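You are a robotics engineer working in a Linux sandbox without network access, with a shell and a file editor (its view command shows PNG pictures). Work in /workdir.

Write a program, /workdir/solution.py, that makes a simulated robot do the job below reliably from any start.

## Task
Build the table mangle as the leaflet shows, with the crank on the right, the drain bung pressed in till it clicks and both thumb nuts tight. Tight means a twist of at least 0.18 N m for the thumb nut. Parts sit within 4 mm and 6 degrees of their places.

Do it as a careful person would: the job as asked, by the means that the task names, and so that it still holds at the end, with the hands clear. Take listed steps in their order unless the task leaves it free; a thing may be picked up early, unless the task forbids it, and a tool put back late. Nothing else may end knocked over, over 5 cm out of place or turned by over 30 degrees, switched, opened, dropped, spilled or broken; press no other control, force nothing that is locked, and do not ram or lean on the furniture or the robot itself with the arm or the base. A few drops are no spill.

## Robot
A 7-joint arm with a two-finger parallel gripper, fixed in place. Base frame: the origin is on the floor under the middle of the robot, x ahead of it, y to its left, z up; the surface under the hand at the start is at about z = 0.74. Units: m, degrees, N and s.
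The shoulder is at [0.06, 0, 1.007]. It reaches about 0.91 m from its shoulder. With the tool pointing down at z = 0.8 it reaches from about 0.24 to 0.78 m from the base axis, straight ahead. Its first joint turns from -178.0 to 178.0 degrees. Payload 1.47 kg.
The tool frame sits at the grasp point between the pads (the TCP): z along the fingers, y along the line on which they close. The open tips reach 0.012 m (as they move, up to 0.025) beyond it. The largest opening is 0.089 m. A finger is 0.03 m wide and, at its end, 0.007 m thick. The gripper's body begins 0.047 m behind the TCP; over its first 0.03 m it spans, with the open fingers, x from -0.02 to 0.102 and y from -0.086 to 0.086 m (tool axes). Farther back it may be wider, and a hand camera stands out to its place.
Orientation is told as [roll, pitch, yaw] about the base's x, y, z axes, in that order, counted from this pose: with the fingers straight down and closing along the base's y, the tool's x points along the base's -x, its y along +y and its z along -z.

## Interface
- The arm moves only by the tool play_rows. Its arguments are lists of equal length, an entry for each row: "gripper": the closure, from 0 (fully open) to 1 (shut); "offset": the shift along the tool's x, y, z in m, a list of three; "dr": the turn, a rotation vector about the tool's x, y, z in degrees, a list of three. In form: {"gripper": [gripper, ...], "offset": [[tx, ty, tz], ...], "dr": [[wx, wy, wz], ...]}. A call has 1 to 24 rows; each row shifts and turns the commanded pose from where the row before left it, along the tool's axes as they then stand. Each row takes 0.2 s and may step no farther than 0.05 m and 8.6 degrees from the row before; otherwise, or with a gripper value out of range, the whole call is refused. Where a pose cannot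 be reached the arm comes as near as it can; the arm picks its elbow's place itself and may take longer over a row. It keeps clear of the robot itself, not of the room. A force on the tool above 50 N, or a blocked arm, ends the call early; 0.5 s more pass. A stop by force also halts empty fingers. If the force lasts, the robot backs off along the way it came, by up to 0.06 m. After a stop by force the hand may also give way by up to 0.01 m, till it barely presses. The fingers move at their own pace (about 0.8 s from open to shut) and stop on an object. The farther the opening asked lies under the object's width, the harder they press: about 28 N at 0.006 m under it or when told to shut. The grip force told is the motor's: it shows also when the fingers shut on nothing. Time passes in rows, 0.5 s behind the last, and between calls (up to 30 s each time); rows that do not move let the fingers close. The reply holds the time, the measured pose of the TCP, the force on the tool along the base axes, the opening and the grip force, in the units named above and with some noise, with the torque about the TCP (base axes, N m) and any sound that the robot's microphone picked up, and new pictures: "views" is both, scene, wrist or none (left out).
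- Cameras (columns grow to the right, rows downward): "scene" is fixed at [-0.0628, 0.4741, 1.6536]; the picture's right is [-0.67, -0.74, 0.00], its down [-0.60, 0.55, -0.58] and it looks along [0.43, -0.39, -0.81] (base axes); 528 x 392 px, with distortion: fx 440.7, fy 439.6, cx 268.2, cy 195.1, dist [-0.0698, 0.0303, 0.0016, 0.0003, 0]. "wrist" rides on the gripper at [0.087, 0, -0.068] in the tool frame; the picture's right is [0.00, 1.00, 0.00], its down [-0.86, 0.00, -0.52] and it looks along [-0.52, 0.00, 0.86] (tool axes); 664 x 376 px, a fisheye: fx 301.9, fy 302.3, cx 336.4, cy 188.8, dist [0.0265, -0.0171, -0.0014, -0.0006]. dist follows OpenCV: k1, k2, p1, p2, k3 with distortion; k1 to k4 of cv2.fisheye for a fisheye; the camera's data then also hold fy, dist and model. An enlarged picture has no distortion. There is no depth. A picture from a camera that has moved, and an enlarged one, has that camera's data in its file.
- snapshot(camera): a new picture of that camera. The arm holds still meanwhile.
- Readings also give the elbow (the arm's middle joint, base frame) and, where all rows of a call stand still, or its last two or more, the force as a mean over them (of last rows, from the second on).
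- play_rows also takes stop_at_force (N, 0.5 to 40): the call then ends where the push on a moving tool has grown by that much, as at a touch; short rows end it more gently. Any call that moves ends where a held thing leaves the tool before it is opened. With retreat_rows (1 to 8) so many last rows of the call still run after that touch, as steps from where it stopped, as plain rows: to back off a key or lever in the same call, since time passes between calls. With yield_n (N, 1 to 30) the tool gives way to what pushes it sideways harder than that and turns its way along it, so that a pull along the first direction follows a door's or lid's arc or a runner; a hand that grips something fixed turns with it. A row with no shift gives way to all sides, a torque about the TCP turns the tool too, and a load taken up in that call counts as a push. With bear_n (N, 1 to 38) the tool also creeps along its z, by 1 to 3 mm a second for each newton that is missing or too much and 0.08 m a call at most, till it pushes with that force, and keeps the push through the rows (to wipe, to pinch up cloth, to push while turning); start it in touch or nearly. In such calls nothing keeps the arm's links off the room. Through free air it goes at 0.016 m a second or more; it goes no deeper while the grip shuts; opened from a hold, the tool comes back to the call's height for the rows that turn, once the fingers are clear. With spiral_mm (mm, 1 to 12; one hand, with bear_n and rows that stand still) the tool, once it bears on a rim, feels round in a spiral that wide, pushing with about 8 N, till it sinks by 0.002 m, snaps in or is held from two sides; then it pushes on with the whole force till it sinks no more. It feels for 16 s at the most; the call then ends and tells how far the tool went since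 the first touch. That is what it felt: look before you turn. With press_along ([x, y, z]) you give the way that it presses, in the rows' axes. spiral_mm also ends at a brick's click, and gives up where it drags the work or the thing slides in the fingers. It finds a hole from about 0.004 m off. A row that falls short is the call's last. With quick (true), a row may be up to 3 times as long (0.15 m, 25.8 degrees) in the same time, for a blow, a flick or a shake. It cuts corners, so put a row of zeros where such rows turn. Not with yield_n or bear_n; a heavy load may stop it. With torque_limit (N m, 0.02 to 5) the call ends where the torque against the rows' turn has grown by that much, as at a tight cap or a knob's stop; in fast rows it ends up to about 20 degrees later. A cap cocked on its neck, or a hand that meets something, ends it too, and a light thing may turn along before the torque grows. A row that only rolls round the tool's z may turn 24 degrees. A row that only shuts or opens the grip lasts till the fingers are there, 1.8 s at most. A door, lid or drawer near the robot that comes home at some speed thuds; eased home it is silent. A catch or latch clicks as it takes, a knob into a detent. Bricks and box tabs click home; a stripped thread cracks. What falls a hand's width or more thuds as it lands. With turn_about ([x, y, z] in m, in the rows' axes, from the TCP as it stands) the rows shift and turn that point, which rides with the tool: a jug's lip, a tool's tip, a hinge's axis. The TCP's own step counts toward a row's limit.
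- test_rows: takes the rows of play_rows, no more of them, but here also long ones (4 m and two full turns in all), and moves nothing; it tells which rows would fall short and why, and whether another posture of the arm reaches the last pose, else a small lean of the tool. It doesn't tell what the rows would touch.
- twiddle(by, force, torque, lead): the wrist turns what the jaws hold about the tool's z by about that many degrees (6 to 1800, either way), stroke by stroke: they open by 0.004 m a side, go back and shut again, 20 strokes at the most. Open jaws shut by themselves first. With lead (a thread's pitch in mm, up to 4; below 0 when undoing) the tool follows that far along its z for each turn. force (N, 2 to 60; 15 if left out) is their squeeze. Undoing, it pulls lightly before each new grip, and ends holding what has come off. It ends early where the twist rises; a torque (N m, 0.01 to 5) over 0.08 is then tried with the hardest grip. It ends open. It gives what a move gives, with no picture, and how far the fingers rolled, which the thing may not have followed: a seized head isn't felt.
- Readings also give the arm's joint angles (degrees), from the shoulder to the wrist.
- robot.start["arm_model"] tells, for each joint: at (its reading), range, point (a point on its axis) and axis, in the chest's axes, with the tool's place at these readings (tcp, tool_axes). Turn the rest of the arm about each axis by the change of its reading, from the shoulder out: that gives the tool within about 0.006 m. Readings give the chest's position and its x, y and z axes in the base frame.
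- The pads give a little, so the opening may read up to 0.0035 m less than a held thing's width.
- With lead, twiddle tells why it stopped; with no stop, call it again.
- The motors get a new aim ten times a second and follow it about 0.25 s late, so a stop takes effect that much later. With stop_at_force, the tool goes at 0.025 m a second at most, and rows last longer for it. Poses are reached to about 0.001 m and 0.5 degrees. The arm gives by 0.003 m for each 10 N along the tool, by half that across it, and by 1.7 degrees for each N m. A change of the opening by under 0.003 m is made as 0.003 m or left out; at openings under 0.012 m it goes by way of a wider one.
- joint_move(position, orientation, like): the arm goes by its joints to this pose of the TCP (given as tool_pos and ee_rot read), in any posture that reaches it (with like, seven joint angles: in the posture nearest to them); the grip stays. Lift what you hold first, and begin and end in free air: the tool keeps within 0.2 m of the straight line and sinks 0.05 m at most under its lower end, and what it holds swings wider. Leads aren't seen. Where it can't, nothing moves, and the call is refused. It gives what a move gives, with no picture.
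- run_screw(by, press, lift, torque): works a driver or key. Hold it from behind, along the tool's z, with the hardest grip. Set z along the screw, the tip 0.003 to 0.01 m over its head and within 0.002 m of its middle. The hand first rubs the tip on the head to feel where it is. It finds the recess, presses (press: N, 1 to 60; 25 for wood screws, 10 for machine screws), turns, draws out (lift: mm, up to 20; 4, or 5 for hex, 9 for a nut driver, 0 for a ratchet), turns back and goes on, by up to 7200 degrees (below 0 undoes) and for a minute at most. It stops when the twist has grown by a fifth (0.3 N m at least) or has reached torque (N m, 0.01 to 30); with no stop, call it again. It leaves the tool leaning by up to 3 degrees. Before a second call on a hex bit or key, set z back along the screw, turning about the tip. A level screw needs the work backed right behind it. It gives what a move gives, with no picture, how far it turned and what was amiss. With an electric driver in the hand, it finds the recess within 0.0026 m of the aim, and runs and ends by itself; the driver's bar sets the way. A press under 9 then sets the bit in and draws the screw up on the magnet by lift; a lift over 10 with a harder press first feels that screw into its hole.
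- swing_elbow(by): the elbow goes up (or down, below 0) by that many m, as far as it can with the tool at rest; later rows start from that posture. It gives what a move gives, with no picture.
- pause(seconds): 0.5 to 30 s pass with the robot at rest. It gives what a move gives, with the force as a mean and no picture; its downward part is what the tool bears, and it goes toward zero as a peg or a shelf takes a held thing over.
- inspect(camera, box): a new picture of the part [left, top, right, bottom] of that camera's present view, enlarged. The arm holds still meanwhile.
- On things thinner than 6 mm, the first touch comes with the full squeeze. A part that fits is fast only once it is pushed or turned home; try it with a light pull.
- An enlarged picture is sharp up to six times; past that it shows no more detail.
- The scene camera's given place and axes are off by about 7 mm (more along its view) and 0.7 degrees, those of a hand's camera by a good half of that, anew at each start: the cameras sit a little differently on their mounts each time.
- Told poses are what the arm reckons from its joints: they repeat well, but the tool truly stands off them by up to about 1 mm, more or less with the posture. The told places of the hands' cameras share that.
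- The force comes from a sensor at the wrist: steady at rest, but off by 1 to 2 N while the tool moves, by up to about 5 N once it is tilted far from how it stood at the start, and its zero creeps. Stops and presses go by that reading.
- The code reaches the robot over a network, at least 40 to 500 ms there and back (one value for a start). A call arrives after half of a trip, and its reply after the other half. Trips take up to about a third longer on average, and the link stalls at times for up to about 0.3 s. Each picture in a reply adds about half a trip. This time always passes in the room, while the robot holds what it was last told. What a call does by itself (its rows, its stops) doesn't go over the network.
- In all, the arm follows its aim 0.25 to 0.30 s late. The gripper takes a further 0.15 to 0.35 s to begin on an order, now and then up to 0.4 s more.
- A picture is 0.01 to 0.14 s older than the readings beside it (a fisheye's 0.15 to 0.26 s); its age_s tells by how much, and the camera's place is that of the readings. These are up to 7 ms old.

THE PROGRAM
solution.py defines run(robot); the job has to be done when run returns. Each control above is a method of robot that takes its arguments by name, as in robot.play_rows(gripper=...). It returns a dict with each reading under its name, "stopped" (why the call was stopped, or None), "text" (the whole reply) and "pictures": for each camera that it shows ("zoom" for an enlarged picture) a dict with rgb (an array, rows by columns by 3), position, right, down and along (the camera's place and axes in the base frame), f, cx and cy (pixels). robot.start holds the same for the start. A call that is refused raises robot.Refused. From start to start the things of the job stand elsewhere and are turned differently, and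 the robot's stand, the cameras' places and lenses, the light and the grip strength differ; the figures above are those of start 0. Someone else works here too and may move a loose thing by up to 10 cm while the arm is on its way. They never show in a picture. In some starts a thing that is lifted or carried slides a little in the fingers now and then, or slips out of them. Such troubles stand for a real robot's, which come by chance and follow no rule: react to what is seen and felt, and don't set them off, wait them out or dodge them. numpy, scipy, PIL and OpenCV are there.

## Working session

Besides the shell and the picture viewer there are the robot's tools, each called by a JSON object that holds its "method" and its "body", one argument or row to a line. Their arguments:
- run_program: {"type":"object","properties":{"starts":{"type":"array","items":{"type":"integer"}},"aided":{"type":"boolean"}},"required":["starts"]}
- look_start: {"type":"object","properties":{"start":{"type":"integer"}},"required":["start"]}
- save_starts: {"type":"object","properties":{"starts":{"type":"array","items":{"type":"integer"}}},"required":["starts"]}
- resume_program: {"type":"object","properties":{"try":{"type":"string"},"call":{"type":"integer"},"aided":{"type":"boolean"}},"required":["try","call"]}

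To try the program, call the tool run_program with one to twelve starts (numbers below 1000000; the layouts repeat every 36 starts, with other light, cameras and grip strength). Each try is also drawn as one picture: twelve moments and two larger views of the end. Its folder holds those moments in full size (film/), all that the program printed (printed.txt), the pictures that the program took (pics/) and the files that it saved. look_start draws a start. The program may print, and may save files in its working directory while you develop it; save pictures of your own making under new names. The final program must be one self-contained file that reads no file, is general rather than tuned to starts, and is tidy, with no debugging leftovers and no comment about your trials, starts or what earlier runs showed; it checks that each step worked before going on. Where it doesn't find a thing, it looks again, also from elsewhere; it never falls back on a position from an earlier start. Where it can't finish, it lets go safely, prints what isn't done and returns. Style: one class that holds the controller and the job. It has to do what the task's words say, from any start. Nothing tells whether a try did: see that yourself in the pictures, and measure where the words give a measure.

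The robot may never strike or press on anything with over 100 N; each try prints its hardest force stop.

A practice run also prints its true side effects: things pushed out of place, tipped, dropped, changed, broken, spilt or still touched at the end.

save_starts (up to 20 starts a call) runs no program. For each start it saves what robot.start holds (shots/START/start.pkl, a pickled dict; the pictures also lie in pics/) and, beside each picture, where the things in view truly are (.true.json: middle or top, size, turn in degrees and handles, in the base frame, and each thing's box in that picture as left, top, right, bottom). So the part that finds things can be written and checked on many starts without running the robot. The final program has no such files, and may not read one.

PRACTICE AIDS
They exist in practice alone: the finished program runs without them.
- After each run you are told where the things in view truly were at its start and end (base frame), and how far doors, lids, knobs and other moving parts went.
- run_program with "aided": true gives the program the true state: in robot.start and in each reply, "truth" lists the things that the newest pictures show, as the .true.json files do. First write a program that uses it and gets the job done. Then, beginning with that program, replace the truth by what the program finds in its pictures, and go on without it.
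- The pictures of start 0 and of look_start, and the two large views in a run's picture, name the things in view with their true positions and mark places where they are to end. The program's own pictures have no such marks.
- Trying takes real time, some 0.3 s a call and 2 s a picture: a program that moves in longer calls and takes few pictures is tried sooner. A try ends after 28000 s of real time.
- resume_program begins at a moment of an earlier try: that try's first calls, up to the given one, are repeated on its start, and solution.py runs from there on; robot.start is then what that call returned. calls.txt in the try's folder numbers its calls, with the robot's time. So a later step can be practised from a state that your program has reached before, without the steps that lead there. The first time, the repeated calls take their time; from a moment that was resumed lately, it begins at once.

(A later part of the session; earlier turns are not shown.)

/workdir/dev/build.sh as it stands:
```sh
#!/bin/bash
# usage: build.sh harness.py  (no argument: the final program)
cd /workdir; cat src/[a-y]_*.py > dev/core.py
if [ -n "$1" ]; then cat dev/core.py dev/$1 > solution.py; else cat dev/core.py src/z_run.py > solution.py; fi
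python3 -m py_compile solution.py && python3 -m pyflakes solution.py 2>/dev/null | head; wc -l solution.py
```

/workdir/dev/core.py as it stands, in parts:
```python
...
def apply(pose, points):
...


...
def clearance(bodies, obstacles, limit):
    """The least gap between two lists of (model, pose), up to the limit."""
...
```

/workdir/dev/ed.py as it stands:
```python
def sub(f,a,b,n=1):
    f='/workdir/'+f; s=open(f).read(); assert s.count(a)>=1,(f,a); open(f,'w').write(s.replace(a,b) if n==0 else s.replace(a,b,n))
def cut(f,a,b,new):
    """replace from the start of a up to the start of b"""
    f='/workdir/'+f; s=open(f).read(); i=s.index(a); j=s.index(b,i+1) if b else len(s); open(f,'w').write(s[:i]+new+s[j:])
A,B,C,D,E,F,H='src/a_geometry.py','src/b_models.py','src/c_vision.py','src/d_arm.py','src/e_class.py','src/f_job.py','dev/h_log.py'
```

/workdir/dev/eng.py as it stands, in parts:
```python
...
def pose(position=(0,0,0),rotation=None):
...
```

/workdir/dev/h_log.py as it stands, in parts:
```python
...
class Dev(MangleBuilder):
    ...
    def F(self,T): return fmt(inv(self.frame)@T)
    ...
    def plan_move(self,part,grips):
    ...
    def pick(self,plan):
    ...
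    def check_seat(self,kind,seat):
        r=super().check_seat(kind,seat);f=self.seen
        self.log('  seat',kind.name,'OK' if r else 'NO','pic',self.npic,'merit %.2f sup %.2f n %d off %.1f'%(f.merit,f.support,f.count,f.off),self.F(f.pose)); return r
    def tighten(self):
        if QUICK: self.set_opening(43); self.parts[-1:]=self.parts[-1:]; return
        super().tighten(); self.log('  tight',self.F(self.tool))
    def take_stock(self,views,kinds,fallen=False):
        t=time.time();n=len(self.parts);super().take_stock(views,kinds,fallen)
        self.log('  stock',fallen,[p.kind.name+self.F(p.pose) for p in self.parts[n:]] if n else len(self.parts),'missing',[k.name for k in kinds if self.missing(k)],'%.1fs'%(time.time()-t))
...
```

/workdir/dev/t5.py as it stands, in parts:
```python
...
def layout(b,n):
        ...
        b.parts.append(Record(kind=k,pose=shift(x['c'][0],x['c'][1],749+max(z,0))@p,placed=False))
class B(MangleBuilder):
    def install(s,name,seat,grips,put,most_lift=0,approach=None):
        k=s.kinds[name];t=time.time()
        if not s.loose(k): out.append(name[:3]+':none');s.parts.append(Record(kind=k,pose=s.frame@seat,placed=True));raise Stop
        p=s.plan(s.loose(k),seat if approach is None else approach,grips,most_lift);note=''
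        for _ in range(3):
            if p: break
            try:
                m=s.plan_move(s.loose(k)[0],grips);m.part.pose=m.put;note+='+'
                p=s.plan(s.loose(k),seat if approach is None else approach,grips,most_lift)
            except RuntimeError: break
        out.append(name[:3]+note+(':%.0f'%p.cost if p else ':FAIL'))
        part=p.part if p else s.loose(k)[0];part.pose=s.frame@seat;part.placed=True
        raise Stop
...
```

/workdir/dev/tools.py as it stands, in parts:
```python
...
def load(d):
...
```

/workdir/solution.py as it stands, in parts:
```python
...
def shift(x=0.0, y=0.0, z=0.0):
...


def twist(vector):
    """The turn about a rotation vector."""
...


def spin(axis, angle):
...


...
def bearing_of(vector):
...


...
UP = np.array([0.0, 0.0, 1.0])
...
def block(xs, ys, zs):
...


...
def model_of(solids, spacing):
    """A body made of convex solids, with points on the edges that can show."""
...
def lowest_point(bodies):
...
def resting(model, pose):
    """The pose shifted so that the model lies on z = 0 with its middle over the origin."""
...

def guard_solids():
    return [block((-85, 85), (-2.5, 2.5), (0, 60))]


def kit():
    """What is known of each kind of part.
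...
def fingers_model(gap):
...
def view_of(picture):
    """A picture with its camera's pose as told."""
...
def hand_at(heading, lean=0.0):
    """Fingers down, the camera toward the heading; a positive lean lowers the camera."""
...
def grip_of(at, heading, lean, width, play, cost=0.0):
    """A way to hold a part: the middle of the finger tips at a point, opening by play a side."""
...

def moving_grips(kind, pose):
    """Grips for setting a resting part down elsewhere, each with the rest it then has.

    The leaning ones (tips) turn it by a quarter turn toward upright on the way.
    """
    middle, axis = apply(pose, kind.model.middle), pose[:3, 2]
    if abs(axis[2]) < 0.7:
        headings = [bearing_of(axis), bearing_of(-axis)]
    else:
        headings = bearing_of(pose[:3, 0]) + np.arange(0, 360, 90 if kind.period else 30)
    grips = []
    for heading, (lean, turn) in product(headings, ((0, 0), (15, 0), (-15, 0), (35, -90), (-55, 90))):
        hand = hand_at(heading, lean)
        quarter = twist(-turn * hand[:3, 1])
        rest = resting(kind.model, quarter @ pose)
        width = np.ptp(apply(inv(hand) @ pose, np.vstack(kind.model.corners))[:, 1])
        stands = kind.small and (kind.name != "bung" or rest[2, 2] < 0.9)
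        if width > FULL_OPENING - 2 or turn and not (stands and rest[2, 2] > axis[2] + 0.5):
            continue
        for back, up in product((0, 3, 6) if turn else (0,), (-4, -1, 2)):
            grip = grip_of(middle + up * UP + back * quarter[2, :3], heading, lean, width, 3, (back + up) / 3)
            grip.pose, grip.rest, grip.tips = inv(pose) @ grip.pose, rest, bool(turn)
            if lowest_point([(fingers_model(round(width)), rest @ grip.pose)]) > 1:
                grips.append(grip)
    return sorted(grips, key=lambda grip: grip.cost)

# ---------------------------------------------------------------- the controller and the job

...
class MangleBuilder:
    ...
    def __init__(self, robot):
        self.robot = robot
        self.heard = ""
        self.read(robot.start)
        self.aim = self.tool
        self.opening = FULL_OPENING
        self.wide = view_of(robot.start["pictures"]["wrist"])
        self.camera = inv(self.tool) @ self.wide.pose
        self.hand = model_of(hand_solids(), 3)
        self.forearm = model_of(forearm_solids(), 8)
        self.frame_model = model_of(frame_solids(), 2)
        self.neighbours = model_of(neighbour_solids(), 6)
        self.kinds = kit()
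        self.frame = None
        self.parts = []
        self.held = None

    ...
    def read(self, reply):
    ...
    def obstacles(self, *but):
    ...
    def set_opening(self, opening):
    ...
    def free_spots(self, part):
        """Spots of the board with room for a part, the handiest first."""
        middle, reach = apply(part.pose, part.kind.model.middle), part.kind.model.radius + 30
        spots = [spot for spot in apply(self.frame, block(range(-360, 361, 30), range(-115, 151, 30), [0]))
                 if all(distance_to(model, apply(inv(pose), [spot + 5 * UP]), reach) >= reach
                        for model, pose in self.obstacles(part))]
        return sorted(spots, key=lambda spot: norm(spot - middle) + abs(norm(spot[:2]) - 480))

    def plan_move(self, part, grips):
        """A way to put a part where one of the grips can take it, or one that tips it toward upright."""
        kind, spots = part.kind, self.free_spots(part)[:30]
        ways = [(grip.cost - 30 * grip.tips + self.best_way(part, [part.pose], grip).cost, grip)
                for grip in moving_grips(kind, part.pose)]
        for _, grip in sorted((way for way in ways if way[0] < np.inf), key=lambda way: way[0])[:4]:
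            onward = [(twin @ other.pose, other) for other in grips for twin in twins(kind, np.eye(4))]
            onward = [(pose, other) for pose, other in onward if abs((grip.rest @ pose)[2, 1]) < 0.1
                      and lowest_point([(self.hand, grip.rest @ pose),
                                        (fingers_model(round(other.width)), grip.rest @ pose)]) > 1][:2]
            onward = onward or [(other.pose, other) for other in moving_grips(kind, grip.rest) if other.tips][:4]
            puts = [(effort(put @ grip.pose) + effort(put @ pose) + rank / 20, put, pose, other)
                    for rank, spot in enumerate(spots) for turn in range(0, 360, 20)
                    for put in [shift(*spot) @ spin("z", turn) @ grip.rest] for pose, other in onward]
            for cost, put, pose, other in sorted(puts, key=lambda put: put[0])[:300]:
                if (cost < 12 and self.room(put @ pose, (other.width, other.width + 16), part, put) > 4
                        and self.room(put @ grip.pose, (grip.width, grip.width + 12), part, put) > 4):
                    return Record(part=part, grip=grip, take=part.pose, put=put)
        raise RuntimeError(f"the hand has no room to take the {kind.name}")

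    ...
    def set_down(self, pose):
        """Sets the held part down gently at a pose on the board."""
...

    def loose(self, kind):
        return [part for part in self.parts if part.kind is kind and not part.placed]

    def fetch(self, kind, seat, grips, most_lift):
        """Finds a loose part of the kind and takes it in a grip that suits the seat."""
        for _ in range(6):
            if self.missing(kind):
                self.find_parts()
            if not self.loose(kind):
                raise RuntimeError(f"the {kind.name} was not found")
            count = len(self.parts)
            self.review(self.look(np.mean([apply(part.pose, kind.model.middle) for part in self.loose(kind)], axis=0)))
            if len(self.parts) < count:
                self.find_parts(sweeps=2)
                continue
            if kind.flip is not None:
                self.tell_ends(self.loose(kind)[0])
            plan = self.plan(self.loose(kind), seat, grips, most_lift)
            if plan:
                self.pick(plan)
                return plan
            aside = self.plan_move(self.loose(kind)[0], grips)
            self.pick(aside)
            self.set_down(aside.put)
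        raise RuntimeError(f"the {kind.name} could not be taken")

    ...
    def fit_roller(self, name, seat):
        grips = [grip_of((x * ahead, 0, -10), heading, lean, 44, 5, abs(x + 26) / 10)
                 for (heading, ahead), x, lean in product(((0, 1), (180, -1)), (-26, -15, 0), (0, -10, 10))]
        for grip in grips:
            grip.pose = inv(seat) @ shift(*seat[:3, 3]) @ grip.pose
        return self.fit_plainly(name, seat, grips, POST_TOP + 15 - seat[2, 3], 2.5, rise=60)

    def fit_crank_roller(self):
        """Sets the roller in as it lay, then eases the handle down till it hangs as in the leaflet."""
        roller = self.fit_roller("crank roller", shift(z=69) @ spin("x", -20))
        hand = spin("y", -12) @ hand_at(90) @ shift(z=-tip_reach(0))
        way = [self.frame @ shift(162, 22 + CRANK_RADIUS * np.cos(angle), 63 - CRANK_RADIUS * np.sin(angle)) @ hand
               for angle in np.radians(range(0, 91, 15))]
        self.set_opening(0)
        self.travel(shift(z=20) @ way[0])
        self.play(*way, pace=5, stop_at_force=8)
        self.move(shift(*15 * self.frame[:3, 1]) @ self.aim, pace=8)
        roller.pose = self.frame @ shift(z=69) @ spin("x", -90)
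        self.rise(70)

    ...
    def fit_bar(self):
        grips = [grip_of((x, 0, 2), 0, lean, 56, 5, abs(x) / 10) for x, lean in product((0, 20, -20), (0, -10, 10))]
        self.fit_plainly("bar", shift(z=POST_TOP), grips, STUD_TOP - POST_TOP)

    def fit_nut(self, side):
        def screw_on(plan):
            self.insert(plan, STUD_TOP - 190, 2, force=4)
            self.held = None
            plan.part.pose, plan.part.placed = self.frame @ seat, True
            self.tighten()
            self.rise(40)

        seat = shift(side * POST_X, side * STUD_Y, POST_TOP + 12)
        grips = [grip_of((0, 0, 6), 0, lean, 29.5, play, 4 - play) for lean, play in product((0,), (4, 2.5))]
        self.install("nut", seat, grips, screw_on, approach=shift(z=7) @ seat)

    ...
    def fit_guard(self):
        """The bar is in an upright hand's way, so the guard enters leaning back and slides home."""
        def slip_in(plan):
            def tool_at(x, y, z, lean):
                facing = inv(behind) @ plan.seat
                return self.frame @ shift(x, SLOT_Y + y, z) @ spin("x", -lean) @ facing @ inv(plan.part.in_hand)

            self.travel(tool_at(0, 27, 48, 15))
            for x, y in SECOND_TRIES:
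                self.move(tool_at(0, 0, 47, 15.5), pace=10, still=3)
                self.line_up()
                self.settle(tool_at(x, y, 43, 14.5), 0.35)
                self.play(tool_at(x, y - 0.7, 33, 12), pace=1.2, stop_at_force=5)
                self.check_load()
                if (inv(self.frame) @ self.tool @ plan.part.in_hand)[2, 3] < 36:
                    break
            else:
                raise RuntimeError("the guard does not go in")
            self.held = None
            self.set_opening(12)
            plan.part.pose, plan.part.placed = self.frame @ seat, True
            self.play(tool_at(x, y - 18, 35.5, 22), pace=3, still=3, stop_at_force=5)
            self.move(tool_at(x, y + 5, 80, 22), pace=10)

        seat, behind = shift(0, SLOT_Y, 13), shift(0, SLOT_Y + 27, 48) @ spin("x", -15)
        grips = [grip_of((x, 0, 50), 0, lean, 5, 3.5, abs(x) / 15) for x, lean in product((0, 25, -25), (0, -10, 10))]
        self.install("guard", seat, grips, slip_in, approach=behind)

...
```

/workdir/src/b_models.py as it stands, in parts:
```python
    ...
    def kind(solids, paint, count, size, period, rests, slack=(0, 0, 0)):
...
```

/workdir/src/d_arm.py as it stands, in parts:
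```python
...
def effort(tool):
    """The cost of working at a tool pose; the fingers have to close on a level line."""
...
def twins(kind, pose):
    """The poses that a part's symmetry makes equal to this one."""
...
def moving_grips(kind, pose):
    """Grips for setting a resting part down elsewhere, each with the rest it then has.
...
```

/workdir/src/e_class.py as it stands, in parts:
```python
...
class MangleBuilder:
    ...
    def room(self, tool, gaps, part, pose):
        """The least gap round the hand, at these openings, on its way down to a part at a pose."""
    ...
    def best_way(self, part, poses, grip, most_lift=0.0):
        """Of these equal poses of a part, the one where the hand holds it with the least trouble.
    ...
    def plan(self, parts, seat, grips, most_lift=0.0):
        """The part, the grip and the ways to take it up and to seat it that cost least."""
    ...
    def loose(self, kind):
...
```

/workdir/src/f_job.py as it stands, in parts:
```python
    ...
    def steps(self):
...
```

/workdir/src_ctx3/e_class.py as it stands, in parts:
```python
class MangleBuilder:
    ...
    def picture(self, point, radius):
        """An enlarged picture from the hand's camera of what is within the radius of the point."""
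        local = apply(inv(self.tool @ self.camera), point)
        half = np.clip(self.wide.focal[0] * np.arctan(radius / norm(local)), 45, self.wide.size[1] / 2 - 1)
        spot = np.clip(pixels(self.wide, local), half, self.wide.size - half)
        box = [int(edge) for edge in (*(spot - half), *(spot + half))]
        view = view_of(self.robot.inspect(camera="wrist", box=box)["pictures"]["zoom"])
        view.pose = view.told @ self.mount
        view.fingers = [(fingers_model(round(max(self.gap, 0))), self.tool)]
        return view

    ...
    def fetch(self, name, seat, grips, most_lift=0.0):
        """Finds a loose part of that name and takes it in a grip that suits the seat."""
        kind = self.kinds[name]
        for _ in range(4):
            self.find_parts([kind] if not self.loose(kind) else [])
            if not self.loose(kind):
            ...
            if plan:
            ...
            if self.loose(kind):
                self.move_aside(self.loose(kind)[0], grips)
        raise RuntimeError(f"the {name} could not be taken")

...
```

```bash
cd /workdir; cat > dev/t9.py <<'E'
from t5 import *
import t5
def fmt(T): return '[%s]'%(' '.join('%.0f'%x for x in T[:3,3]))
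class B2(B):
    def install(s,name,seat,grips,put,most_lift=0,approach=None):
        k=s.kinds[name]
        if name==s.want and not s.plan(s.loose(k),seat,grips,most_lift):
            p=s.loose(k)[0];print(name,'at',fmt(inv(s.frame)@p.pose),'base',fmt(p.pose),'r %.0f'%norm(p.pose[:2,3]),'robot',fmt(inv(s.frame)))
            print(' near',[(q.kind.name,fmt(inv(s.frame)@q.pose)) for q in s.parts if q is not p and clearance([(k.model,p.pose)],[(q.kind.model,q.pose)],70)<70])
            for g in grips:
                L=sorted([(round(effort(t@g.pose),1),round(s.room(t@g.pose,(g.width-1,g.width+2*g.play),p,t),1)) for t in twins(k,p.pose)])
                print('  take',L[:8],'put',round(s.best_way(p,twins(k,s.frame@seat),g,most_lift).cost,1))
            print('  moving',[(round(effort(p.pose@g.pose),1),round(s.room(p.pose@g.pose,(g.width-1,g.width+6),p,p.pose),1)) for g in moving_grips(k,p.pose)][:30])
        super().install(name,seat,grips,put,most_lift,approach)
for n,w in eval(sys.argv[1]):
    class R: start=pickle.load(open(f'/workdir/shots/{n}/start.pkl','rb'))
    t5.FLIP=0;t5.out=[];b=B2(R);b.want=w;layout(b,n);print('==',n)
    for name,step,args in b.steps():
        try: step(*args)
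        except Stop: pass
E
cd dev; python3 t9.py "[(1,'spring'),(22,'spring'),(14,'bar'),(34,'bar'),(7,'bung')]" | sed 's/np.float64//g' | cut -c1-330
```

```text
== 1
spring at [158 55 0] base [465 -78 749] r 471 robot [80 -410 -749]
 near [('pan', '[0 0 13]'), ('crank roller', '[0 0 69]'), ('bearing', '[105 0 50]')]
  take [((0.0), (-7.0)), ((0.0), (-6.8)), ((0.0), (-6.6)), ((0.0), (-5.9)), ((0.0), (-5.5)), ((0.0), (-5.5)), ((0.0), (-5.4)), ((0.0), (-5.2))] put 10.7
  take [((0.0), (-14.7)), ((0.0), (-10.2)), ((0.0), (-3.5)), ((0.0), (-3.3)), ((0.1), (-6.8)), ((0.1), (-5.7)), ((0.2), (-8.8)), ((0.2), (-3.7))] put inf
  take [((0.0), (-14.9)), ((0.0), (-12.6)), (0, (-7.6)), (0, (-6.9)), (0, (-6.6)), (0, (-6.6)), (0, (-6.6)), (0, (-6.4))] put inf
  take [((0.0), (-10.4)), ((0.0), (-8.0)), ((0.0), (-7.9)), ((0.0), (-7.1)), ((0.0), (-6.5)), ((0.0), (-5.5)), ((0.0), (-5.3)), ((0.0), (-5.1))] put 10.7
  take [((0.0), (-14.9)), ((0.0), (-14.9)), ((0.0), (-4.0)), ((0.0), (-3.4)), ((0.1), (-6.9)), ((0.1), (-5.5)), ((0.2), (-12.5)), ((0.2), (-3.3))] put inf
  take [((0.0), (-14.7)), ((0.0), (-7.7)), (0, (-6.9)), (0, (-6.7)), (0, (-6.6)), (0, (-6.0)), (0, (-5.8)), (0, (-5.7))] put 7.9
  take [((0.0), (-6.9)), ((0.0), (-6.9)), ((0.0), (-5.9)), ((0.0), (-5.5)), ((0.0), (-5.5)), ((0.0), (-5.5)), ((0.0), (-5.4)), ((0.0), (-5.3))] put 10.7
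  take [((0.0), (-13.0)), ((0.0), (-5.4)), ((0.0), (-4.1)), ((0.0), (-3.7)), ((0.1), (-6.7)), ((0.1), (-5.7)), ((0.2), (-6.9)), ((0.2), (-5.0))] put 7.9
  take [((0.0), (-17.5)), ((0.0), (-15.1)), (0, (-7.4)), (0, (-6.9)), (0, (-6.2)), (0, (-6.1)), (0, (-5.5)), (0, (-5.2))] put inf
  moving [((0.0), (-7.6)), ((0.0), (-7.7)), ((0.1), (-15.6)), ((4.4), (-14.5)), ((29.9), (-7.0)), ((5.3), (-7.7)), ((0.2), (-7.6)), ((0.0), (-7.7)), ((0.0), (-7.5)), ((0.0), (-7.4)), ((0.0), (-7.0)), ((0.0), (-7.7)), ((0.0), (-7.6)), ((0.0), (-7.2)), ((0.1), (-15.6)), ((4.4), (-14.5)), ((29.9), (-6.9)), ((5.3), (-7.2)), ((0.2), 
== 22
spring at [153 57 0] base [524 349 749] r 630 robot [30 -560 -749]
 near [('pan', '[0 0 13]'), ('crank roller', '[0 0 69]'), ('bearing', '[105 0 50]')]
  take [(0, (-8.8)), (0, (-8.0)), (0, (-7.7)), ((0.0), (-7.3)), (0, (-7.3)), (0, (-7.2)), (0, (-6.6)), (0, (-6.0))] put 10.7
  take [(0, (-16.6)), ((0.0), (-15.4)), ((0.0), (-14.5)), ((0.0), (-13.6)), (0, (-12.3)), (0, (-11.3)), (0, (-10.9)), ((0.0), (-9.1))] put inf
  take [(0, (-16.8)), ((0.0), (-15.6)), (0, (-14.8)), (0, (-9.2)), (0, (-8.2)), (0, (-6.9)), (0, (-6.7)), (0, (-6.6))] put inf
  take [(0, (-13.0)), ((0.0), (-8.7)), (0, (-7.8)), (0, (-7.7)), (0, (-7.5)), (0, (-7.1)), (0, (-6.7)), (0, (-5.9))] put 10.7
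  take [((0.0), (-18.4)), (0, (-17.1)), (0, (-16.8)), ((0.0), (-15.6)), (0, (-14.4)), ((0.0), (-13.4)), (0, (-11.5)), ((0.0), (-9.2))] put inf
  take [((0.0), (-17.5)), (0, (-16.6)), (0, (-9.9)), (0, (-9.2)), (0, (-7.5)), (0, (-6.6)), (0, (-6.5)), ((0.0), (-6.3))] put 7.9
  take [(0, (-9.2)), (0, (-7.2)), (0, (-6.2)), (0, (-5.6)), (0, (-5.5)), (0, (-5.5)), (0, (-5.4)), (0, (-5.1))] put 10.7
  take [(0, (-14.8)), ((0.0), (-14.6)), ((0.0), (-14.4)), (0, (-10.1)), ((0.0), (-9.0)), ((0.0), (-8.8)), (0, (-7.7)), ((0.0), (-7.7))] put 7.9
  take [(0, (-19.7)), (0, (-17.1)), ((0.0), (-15.2)), (0, (-9.2)), (0, (-7.5)), (0, (-4.2)), (0, (-3.9)), (0, (-3.8))] put inf
  moving [((12.9), (-7.8)), ((1.0), (-7.6)), ((0.0), (-8.5)), (0, (-7.5)), (0, (-8.0)), (0, (-7.5)), (0, (-7.6)), (0, (-7.7)), (0, (-8.8)), ((0.0), (-7.5)), ((1.3), (-21.4)), ((14.7), (-10.3)), ((12.9), (-7.8)), ((1.0), (-7.6)), ((0.0), (-8.2)), (0, (-7.2)), (0, (-8.0)), (0, (-6.8)), (0, (-7.4)), (0, (-7.7)), (0, (-8.8)), ((0.0)
== 14
bar at [-275 119 8] base [194 767 757] r 791 robot [130 -560 -749]
 near []
  take [((240.8), 10), ((240.8), 10)] put 0.8
  take [((85.6), 0), ((581.1), 0)] put 0.8
  take [((85.6), 0), ((581.1), 0)] put 0.8
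  take [((159.5), 10), ((353.8), 10)] put 0.8
  take [((135.5), 0), ((408.7), 0)] put 0.8
  take [((52.0), 0), ((809.5), 0)] put 0.8
  take [((159.5), 10), ((353.8), 10)] put 0.8
  take [((52.0), 0), ((809.5), 0)] put 0.8
  take [((135.5), 0), ((408.7), 0)] put 0.8
  moving [((240.9), 10), ((240.9), 10), ((243.1), 10), ((243.1), 10), ((245.4), 10), ((245.4), 10), ((48.3), 10), ((863.9), 10), ((863.9), (6.1)), ((48.3), 10), ((48.9), 10), ((869.9), 10), ((869.9), (6.8)), ((48.9), 10)]
== 34
bar at [-275 121 8] base [159 732 757] r 749 robot [130 -509 -749]
 near []
  take [((44.2), 10), ((44.2), 10)] put 0.8
  take [((7.1), 0), ((168.1), 0)] put 0.8
  take [((7.1), 0), ((168.1), 0)] put 0.8
  take [((22.2), 10), ((80.7), 10)] put 0.8
  take [((16.7), 0), ((100.5), 0)] put 0.8
  take [((2.5), 0), ((267.9), 0)] put 0.8
  take [((22.2), 10), ((80.7), 10)] put 0.8
  take [((2.5), 0), ((267.9), 0)] put 0.8
  take [((16.7), 0), ((100.5), 0)] put 0.8
  moving [((44.2), 10), ((44.2), 10), ((44.9), 10), ((44.9), 10), ((45.6), 10), ((45.6), 10), ((2.2), 10), ((293.5), 10), ((293.5), (6.1)), ((2.2), 10), ((2.2), 10), ((296.3), 10), ((296.3), (6.8)), ((2.2), 10)]
== 7
bung at [-88 -94 8] base [366 118 758] r 384 robot [30 -460 -749]
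 near [('pan', '[0 0 13]')]
  take [((7.9), 0), ((29.7), 10), (inf, 0), (inf, 0), (inf, 0), (inf, 0), (inf, 0), (inf, 0)] put 7.0
  moving [((16.1), 10), ((0.4), (-0.7)), ((16.1), 10), ((0.3), (-0.7)), ((16.1), 10), ((0.2), (-0.7)), ((26.2), 10), ((21.2), (-9.6)), (0, (-9.6)), ((26.2), (-0.7)), ((25.0), 10), ((21.2), (-9.0)), (0, (-9.0)), ((24.9), (-0.7))]
```

```bash
cd /workdir/dev; cat > t10.py <<'E'
from t5 import *
import t5
im=np.full((800,1800,3),255,np.uint8);col={'spring':(0,0,0),'nut':(0,180,255),'block':(255,0,0),'bearing':(0,150,0),'bung':(0,0,255)}
def P(x,y): return (int(900+2*x),int(450-2*y))
for n in range(36):
    class R: start=pickle.load(open(f'/workdir/shots/{n}/start.pkl','rb'))
    t5.FLIP=0;b=B(R);layout(b,n)
    for p in b.parts:
        c=apply(inv(b.frame)@p.pose,p.kind.model.middle)
        if p.kind.small:
            cv2.circle(im,P(*c[:2]),5,col[p.kind.name],-1)
            if 100<c[0]<215 and -70<c[1]<100: print(n,p.kind.name,c.round(),end='; ')
        else:
            q=apply(inv(b.frame)@p.pose,np.vstack(p.kind.model.corners));h=cv2.convexHull(np.array([P(*x[:2]) for x in q]));cv2.polylines(im,[h],True,(200,200,200),1)
cv2.rectangle(im,P(-125,-60),P(125,68),(0,0,150),2);cv2.rectangle(im,P(-400,-145),P(400,185),(0,100,150),2);cv2.rectangle(im,P(134,-7),P(171,50),(255,0,255),2)
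cv2.imwrite('/tmp/a.png',im)
E
python3 t10.py
```

```text
0 bearing [180.  15.  13.]; 1 bearing [180.  15.  13.]; 1 spring [158.  55.  11.]; 2 bearing [180.  15.  13.]; 2 spring [151.  96.  11.]; 3 spring [208.  72.  11.]; 4 bearing [152.  51.  13.]; 5 bearing [180.  15.  13.]; 6 bearing [180.  15.  13.]; 7 bearing [180.  15.  13.]; 7 spring [153.  93.  11.]; 8 bearing [167.  -6.  13.]; 9 bearing [165.  -6.  13.]; 9 spring [211.  53.  11.]; 10 bearing [189. -17.  13.]; 11 bearing [196.   2.  13.]; 11 spring [197.  73.  11.]; 12 bearing [171.  42.  13.]; 12 spring [160.  90.  11.]; 13 bearing [163.  -7.  13.]; 13 spring [196.  89.  11.]; 14 bearing [180.  15.  13.]; 15 bearing [180.  15.  13.]; 16 spring [159.  23.  11.]; 17 bearing [177.  18.  13.]; 17 spring [157.  64.  11.]; 18 bearing [180.  15.  13.]; 19 bearing [174. -12.  13.]; 19 spring [180.  85.  11.]; 20 bearing [199.  16.  13.]; 21 bearing [186.  54.  13.]; 22 bearing [163.  10.  13.]; 22 spring [153.  57.  11.]; 23 bearing [183.  40.  13.]; 24 bearing [175. -11.  13.]; 25 bearing [177.  35.  13.]; 26 bearing [175.  15.  13.]; 27 bearing [188. -20.  13.]; 27 spring [210.  71.  11.]; 28 bearing [164. -12.  13.]; 29 bearing [197.   5.  13.]; 29 spring [198.  99.  11.]; 30 spring [202.  42.  11.]; 31 bearing [180.  15.  13.]; 31 spring [160.  61.  11.]; 32 bearing [180.  15.  13.]; 33 bearing [194.  -1.  13.]; 33 spring [208.  98.  11.]; 34 spring [197.  61.  11.]; 35 bearing [180.  15.  13.]; 35 spring [177.  64.  11.]; 
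```

View /tmp/a.png

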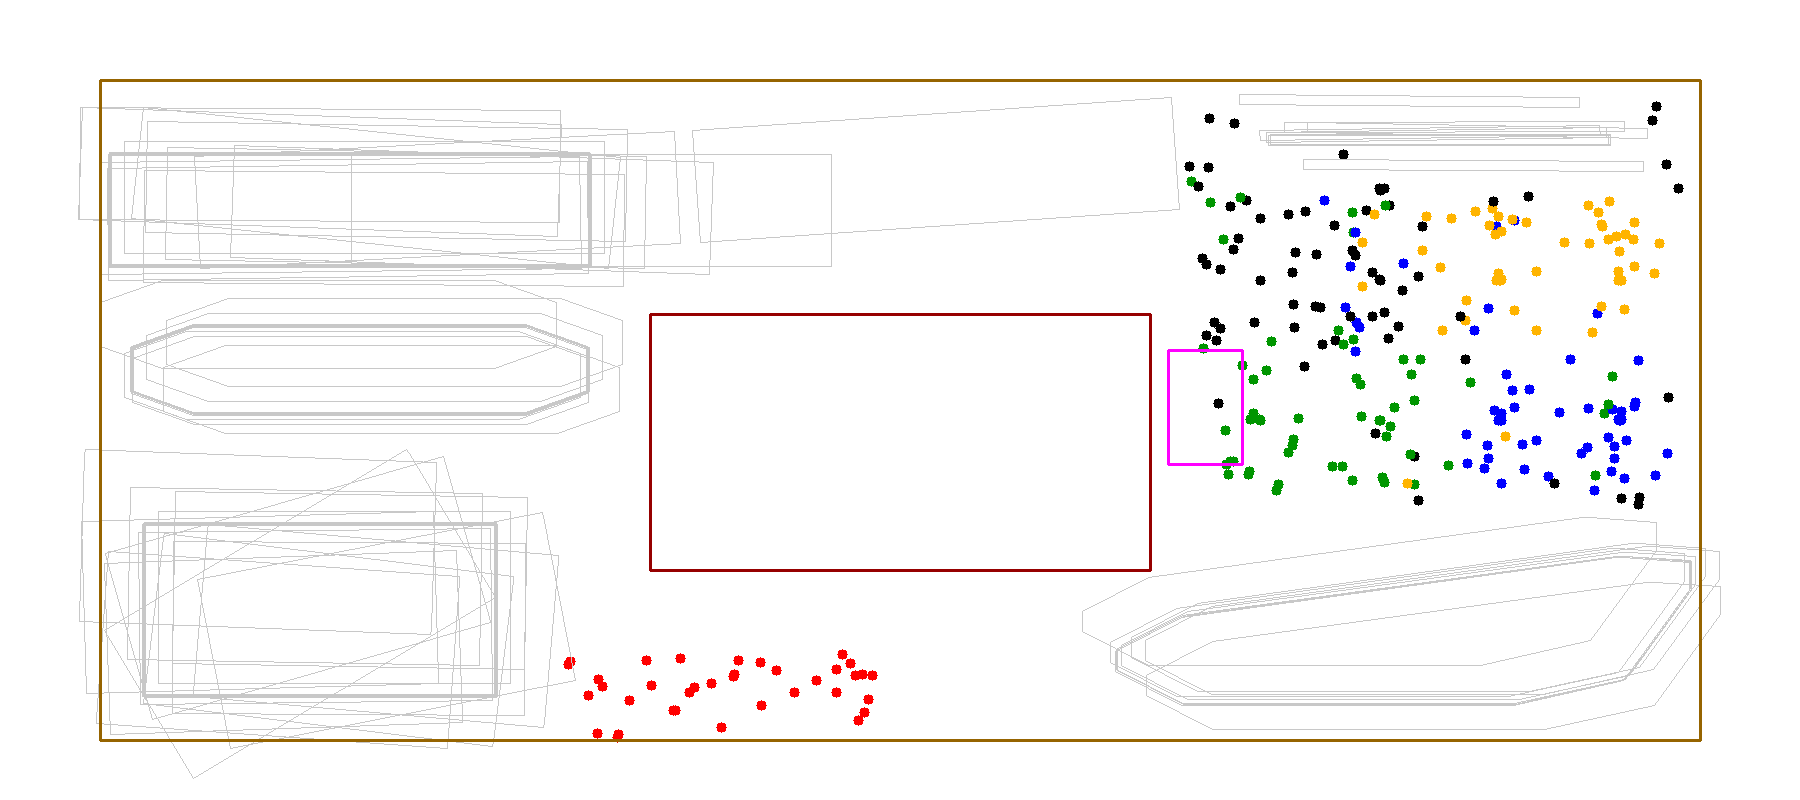

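```bash
cd /workdir; cat > /tmp/e.py <<'E'
exec(open('/workdir/dev/ed.py').read())
cut(D,'def moving_grips(',None,'''def moving_grips(kind, pose):
    """Grips for setting a small resting part down elsewhere, each with the rest it then has.

    The steeply leaning ones (tips) turn it by a quarter turn toward upright on the way.
    """
    middle, axis = apply(pose, kind.model.middle), pose[:3, 2]
    if abs(axis[2]) < 0.7:
        headings = bearing_of(axis) + np.arange(0, 360, 180 if kind.name == "spring" else 90)
    else:
        headings = bearing_of(pose[:3, 0]) + np.arange(0, 360, 90 if kind.period else 30)
    grips = []
    leans = [(lean, 0) for lean in (0, 8, -8, 16, -16, 28, -28)] + [(35, -90), (-55, 90)]
    for heading, (lean, turn) in product(headings, leans):
        hand = hand_at(heading, lean)
        quarter = twist(-turn * hand[:3, 1])
        rest = resting(kind.model, quarter @ pose)
        width = np.ptp(apply(inv(hand) @ pose, np.vstack(kind.model.corners))[:, 1])
        if turn and (kind.name == "bung" or rest[2, 2] < axis[2] + 0.5):
            continue
        for back, up in product((0, 3, 6) if turn else (0,), (-4, -1, 2)):
            cost = (back + up) / 3 + 4 * abs(axis @ hand[:3, 1])
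            grip = grip_of(middle + up * UP + back * quarter[2, :3], heading, lean, width, 3, cost)
            grip.pose, grip.rest, grip.tips = inv(pose) @ grip.pose, rest, bool(turn)
            if lowest_point([(fingers_model(round(width)), rest @ grip.pose)]) > 1:
                grips.append(grip)
    return sorted(grips, key=lambda grip: grip.cost)
''')
sub(B,'def guard_solids():','''def crank_room_solids():
    """Where the crank and the hand that lowers it need the board free."""
    return [block((125, 180), (-25, 85), (0, 80))]


def guard_solids():''')
sub(E,'        self.kinds = kit()\n','        self.crank_room = model_of(crank_room_solids(), 6)\n        self.kinds = kit()\n')
sub(E,'for model, pose in self.obstacles(part))]','for model, pose in [*self.obstacles(part), (self.crank_room, self.frame)])]')
sub(E,'''                for grip in moving_grips(kind, part.pose)]
''','''                for grip in (moving_grips(kind, part.pose) if kind.small else ())]
''')
sub(E,'''if other.tips][:4]
''','''if other.tips][:4]
            onward = onward or [(grip.pose, grip)]
''')
sub(E,'''            aside = self.plan_move(self.loose(kind)[0], grips)
            self.pick(aside)
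            self.set_down(aside.put)
''','''            self.move_aside(self.loose(kind)[0], grips)
''')
sub(E,'''    def loose(self, kind):''','''    def move_aside(self, part, grips=()):
        plan = self.plan_move(part, grips)
        self.pick(plan)
        self.set_down(plan.put)

    def loose(self, kind):''')
sub(F,'''        roller = self.fit_roller("crank roller"''','''        for part in [part for part in self.parts if part.kind.small and not part.placed]:
            if clearance([(part.kind.model, part.pose)], [(self.crank_room, self.frame)], 1) < 1:
                self.move_aside(part)
        roller = self.fit_roller("crank roller"''')
sub(F,'''        grips = [grip_of((x, 0, 2), 0, lean, 56, 5, abs(x) / 10) for x, lean in product((0, 20, -20), (0, -10, 10))]
''','''        grips = [grip_of((x, 0, 2 + abs(lean) / 4), 0, lean, 56, 5, abs(x) / 10)
                 for x, lean in product((0, 20, -20, 40, -40), range(-40, 41, 10))]
''')
sub(F,'product((0, 25, -25), (0, -10, 10))]\n        self.install("guard"','product((0, 25, -25), range(-20, 21, 10))]\n        self.install("guard"')
sub(F,'''(-26, -15, 0), (0, -10, 10))]''','''(-26, -15, 0), range(-20, 21, 10))]''')
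sub(F,'''        grips = [grip_of((0, 0, 6), 0, lean, 29.5, play, 4 - play) for lean, play in product((0,), (4, 2.5))]''','''        grips = [grip_of((0, 0, 6), 0, 0, 29.5, play, 4 - play) for play in (4, 2.5)]''')
sub('dev/t5.py',"class B(MangleBuilder):\n","""class B(MangleBuilder):
    def move_aside(s,part,grips=()):
        try: part.pose=s.plan_move(part,grips).put;out.append('(aside %s)'%part.kind.name)
        except RuntimeError: out.append('(aside FAIL)')
""")
sub('dev/t5.py',"part.pose=s.frame@seat;part.placed=True","part.pose=s.frame@seat@spin('x',-70*(name=='crank roller'));part.placed=True")
E
python3 /tmp/e.py; (python3 dev/t5.py "[1,7,8,14,16,17]" > /tmp/p0.txt 2>&1 &); timeout 570 python3 dev/t5.py "[22,24,31,32,34,35,2]" > /tmp/p1.txt 2>&1; sleep 5; sort -n /tmp/p0.txt /tmp/p1.txt; dev/build.sh h_log.py; echo "QUICK=True" >> solution.py
```

```text
1 0 10 pan:4 bun+:19 bea:8 bea:14 (aside spring) cra:2 pla:2 blo:3 blo:3 spr:11 spr:12 bar:2 nut:2 nut:2 gua:2
1 1 5 pan:4 bun+:19 (aside spring)
2 0 8 pan:4 bun+:16 bea:7 bea:14 cra:2 pla:2 blo:3 blo:3 spr:11 spr:12 bar:2 nut:2 nut:2 gua:2
2 1 2 pan:4 bun:25 cra:2
7 0 11 pan:4 bun+:20 bea:9 bea:14 (aside spring) cra:2 pla:2 blo:3 blo:3 spr:11 spr:11 bar:2 nut:2 nut:2 gua:2
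7 1 5 pan:4 bun+:20 (aside spring)
8 0 9 pan:4 bun:14 bea:7 bea:16 cra:2 pla:2 blo:4 blo:3 spr:11 spr:11 bar:2 nut:2 nut+:2 gua:5
8 1 3 pan:4 bun:14 cra:2
14 0 8 pan:4 bun:22 bea:7 bea:13 cra:2 pla:3 blo:3 blo:3 spr:12 spr:13 bar:14 nut:2 nut:2 gua:6
14 1 2 pan:4 bun:21 cra:2
16 0 11 pan:4 bun+:21 bea:8 bea:8 (aside spring) cra:2 pla:2 blo:3 blo:3 spr:11 spr:11 bar:2 nut:2 nut:2 gua:2
16 1 6 pan:4 bun+:21 (aside spring)
17 0 11 pan:4 bun+:17 bea:8 bea:16 (aside spring) cra:2 pla:2 blo:3 blo:3 spr:11 spr:11 bar:2 nut:2 nut:2 gua:2
17 1 6 pan:4 bun+:17 (aside spring)
22 0 12 pan:4 bun+:18 bea:16 bea+:8 (aside spring) cra:2 pla:2 blo:3 blo:3 spr:11 spr:12 bar:6 nut:2 nut:2 gua:5
22 1 6 pan:4 bun:20 (aside spring)
24 0 8 pan:4 bun:23 bea:8 bea:9 cra:2 pla:2 blo:3 blo:3 spr:11 spr:12 bar:6 nut:2 nut:2 gua:5
24 1 3 pan:4 bun+:17 cra:2
31 0 9 pan:4 bun:25 bea:7 bea:14 (aside spring) cra:2 pla:2 blo:3 blo:3 spr:11 spr:11 bar:2 nut:2 nut:2 gua:2
31 1 4 pan:4 bun:25 (aside spring)
32 0 9 pan:4 bun:23 bea:8 bea:14 cra:2 pla:2 blo:4 blo:5 spr:12 spr:15 bar:2 nut:3 nut+:2 gua:9
32 1 3 pan:4 bun:23 cra:2
34 0 8 pan:4 bun:21 bea:7 bea:8 cra:2 pla:2 blo:3 blo:4 spr:11 spr:11 bar:6 nut:2 nut:2 gua:2
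34 1 4 pan:4 bun+:15 cra:2
35 0 9 pan:4 bun:25 bea:7 bea:14 (aside spring) cra:2 pla:2 blo:3 blo:3 spr:11 spr:11 bar:2 nut:2 nut:2 gua:2
35 1 4 pan:4 bun:24 (aside spring)
1486 solution.py
```

```bash
cd /workdir; cat > /tmp/e.py <<'E'
exec(open('/workdir/dev/ed.py').read())
sub(F,'spin("y", -12) @ hand_at(90)','spin("y", 12) @ hand_at(90)')
sub(H,",self.F(f.pose)); return r\n    def tighten",""",self.F(f.pose))
        if QUICK and kind.name=='nut' and not r and self.quick: r=Record(kind=kind,pose=self.frame@shift(z=7)@seat,placed=True); self.parts.append(r)
        self.quick=False
        return r
    quick=False
    def tighten""")
sub(H,"self.set_opening(43); self.parts[-1:]=self.parts[-1:]; return","self.set_opening(43); self.quick=True; return")
E
python3 /tmp/e.py; dev/build.sh h_log.py; echo "QUICK=True" >> solution.py
```

```text
1490 solution.py
```

{"method": "run_program", "body": {
  "starts": [1,14]
}}

```text
start 1: the program ran to its end; ended at 7 s after 4 calls; force stops 0; side effects: none; picture: runs/019_start1/film.png
truly, at the start (base frame, m): drip pan middle [0.33, 0.37, 0.759], turned -90.0 degrees; crank roller middle [0.319, -0.172, 0.771], turned 0.0 degrees; plain roller middle [0.45, 0.35, 0.776], turned 0.0 degrees; bronze bearing middle [0.425, -0.1, 0.762], turned -90.0 degrees; pressure block middle [0.474, -0.148, 0.765], turned -63.0 degrees; pressure spring middle [0.465, -0.078, 0.76], turned 48.0 degrees; bronze bearing middle [0.444, -0.205, 0.762], turned 23.0 degrees; pressure block middle [0.425, -0.28, 0.765], turned -90.0 degrees; pressure spring middle [0.53, -0.153, 0.76], turned 39.0 degrees; top bar middle [0.53, 0.355, 0.763], turned -90.0 degrees; splash guard middle [0.565, -0.19, 0.779],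 turned -90.0 degrees; thumb nut middle [0.495, -0.22, 0.757], turned -90.0 degrees; thumb nut middle [0.495, -0.28, 0.757], turned -90.0 degrees; drain bung middle [0.275, 0.101, 0.757], turned 126.0 degrees; mangle frame middle [0.414, 0.08, 0.846], turned -90.0 degrees; mangle board middle [0.43, 0.08, 0.751], turned -90.0 degrees
truly, at the end (base frame, m): drip pan middle [0.33, 0.37, 0.759], turned -90.0 degrees; crank roller middle [0.319, -0.172, 0.771], turned 0.0 degrees; plain roller middle [0.45, 0.35, 0.776], turned 0.0 degrees; bronze bearing middle [0.425, -0.1, 0.762], turned -90.0 degrees; pressure block middle [0.474, -0.148, 0.765], turned -63.0 degrees; pressure spring middle [0.465, -0.078, 0.76], turned 48.0 degrees; bronze bearing middle [0.444, -0.205, 0.762], turned 23.0 degrees; pressure block middle [0.425, -0.28, 0.765], turned -90.0 degrees; pressure spring middle [0.53, -0.153, 0.76], turned 39.0 degrees; top bar middle [0.53, 0.355, 0.763], turned -90.0 degrees; splash guard middle [0.565, -0.19, 0.779], turned -90.0 degrees; thumb nut middle [0.495, -0.22, 0.757], turned -90.0 degrees; thumb nut middle [0.495, -0.28, 0.757], turned -90.0 degrees; drain bung middle [0.275, 0.101, 0.757], turned 126.0 degrees; mangle frame middle [0.414, 0.08, 0.846], turned -90.0 degrees; mangle board middle [0.43, 0.08, 0.751], turned -90.0 degrees
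Traceback (most recent call last):
  File "solution.py", line 1475, in run
    views=b.find_frame(); b.log('frame',fmt(b.frame),'camera',fmt(b.camera))
  File "solution.py", line 889, in find_frame
    views.append(self.look(apply(self.frame, [x, 0, 70]), turn, lean, 340))
                 ~~~~~~~~~^^^^^^^^^^^^^^^^^^^^^^^^^^^^^^^^^^^^^^^^^^^^^^^^
  File "solution.py", line 867, in look
    return self.picture(point, radius)
           ~~~~~~~~~~~~^^^^^^^^^^^^^^^
  File "solution.py", line 1415, in picture
    v=super().picture(point,radius); self.npic+=1; v.n=self.npic
  File "solution.py", line 851, in picture
    self.read(self.robot.inspect(camera="wrist", box=box))
    ~~~~~~~~~^^^^^^^^^^^^^^^^^^^^^^^^^^^^^^^^^^^^^^^^^^^^^
  File "solution.py", line 730, in read
    self.tool = shift(*np.array(reply["tool_pos"]) * 1000)
                                ~~~~~^^^^^^^^^^^^
KeyError: 'tool_pos'

start 14: the program ran to its end; ended at 8 s after 4 calls; force stops 0; side effects: none; picture: runs/019_start14/film.png
truly, at the start (base frame, m): drip pan middle [0.042, 0.636, 0.759], turned -45.0 degrees; crank roller middle [0.418, 0.246, 0.771], turned 45.0 degrees; plain roller middle [0.141, 0.707, 0.776], turned 45.0 degrees; bronze bearing middle [0.442, 0.371, 0.762], turned -45.0 degrees; pressure block middle [0.51, 0.369, 0.765], turned -164.0 degrees; pressure spring middle [0.693, 0.342, 0.76], turned 62.0 degrees; bronze bearing middle [0.465, 0.308, 0.762], turned 26.0 degrees; pressure block middle [0.569, 0.244, 0.765], turned -45.0 degrees; pressure spring middle [0.602, 0.366, 0.76], turned -74.0 degrees; top bar middle [0.194, 0.767, 0.763], turned -45.0 degrees; splash guard middle [0.604, 0.407, 0.779], turned -45.0 degrees; thumb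 nut middle [0.523, 0.279, 0.757], turned -128.0 degrees; thumb nut middle [0.619, 0.294, 0.757], turned -45.0 degrees; drain bung middle [0.196, 0.425, 0.757], turned -141.0 degrees; mangle frame middle [0.307, 0.491, 0.846], turned -45.0 degrees
truly, at the end (base frame, m): drip pan middle [0.042, 0.636, 0.759], turned -45.0 degrees; crank roller middle [0.418, 0.246, 0.771], turned 45.0 degrees; plain roller middle [0.141, 0.707, 0.776], turned 45.0 degrees; bronze bearing middle [0.442, 0.371, 0.762], turned -45.0 degrees; pressure block middle [0.51, 0.369, 0.765], turned -164.0 degrees; pressure spring middle [0.693, 0.342, 0.76], turned 62.0 degrees; bronze bearing middle [0.465, 0.308, 0.762], turned 26.0 degrees; pressure block middle [0.569, 0.244, 0.765], turned -45.0 degrees; pressure spring middle [0.602, 0.366, 0.76], turned -74.0 degrees; top bar middle [0.194, 0.767, 0.763], turned -45.0 degrees; splash guard middle [0.604, 0.407, 0.779], turned -45.0 degrees; thumb nut middle [0.523, 0.279, 0.757], turned -128.0 degrees; thumb nut middle [0.619, 0.294, 0.757], turned -45.0 degrees; drain bung middle [0.196, 0.425, 0.757], turned -141.0 degrees; mangle frame middle [0.307, 0.491, 0.846], turned -45.0 degrees; mangle board middle [0.318, 0.502, 0.751], turned -45.0 degrees
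Traceback (most recent call last):
  File "solution.py", line 1475, in run
    views=b.find_frame(); b.log('frame',fmt(b.frame),'camera',fmt(b.camera))
  File "solution.py", line 889, in find_frame
    views.append(self.look(apply(self.frame, [x, 0, 70]), turn, lean, 340))
                 ~~~~~~~~~^^^^^^^^^^^^^^^^^^^^^^^^^^^^^^^^^^^^^^^^^^^^^^^^
  File "solution.py", line 867, in look
    return self.picture(point, radius)
           ~~~~~~~~~~~~^^^^^^^^^^^^^^^
  File "solution.py", line 1415, in picture
    v=super().picture(point,radius); self.npic+=1; v.n=self.npic
  File "solution.py", line 851, in picture
    self.read(self.robot.inspect(camera="wrist", box=box))
    ~~~~~~~~~^^^^^^^^^^^^^^^^^^^^^^^^^^^^^^^^^^^^^^^^^^^^^
  File "solution.py", line 730, in read
    self.tool = shift(*np.array(reply["tool_pos"]) * 1000)
                                ~~~~~^^^^^^^^^^^^
KeyError: 'tool_pos'
```

```bash
cd /workdir; cat > /tmp/e.py <<'E'
exec(open('/workdir/dev/ed.py').read())
sub(E,'''        self.read(self.robot.inspect(camera="wrist", box=box))
        view = view_of(self.reply["pictures"]["zoom"])
''','''        view = view_of(self.robot.inspect(camera="wrist", box=box)["pictures"]["zoom"])
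''')
E
python3 /tmp/e.py; dev/build.sh h_log.py; echo "QUICK=True" >> solution.py
```

```text
1489 solution.py
```

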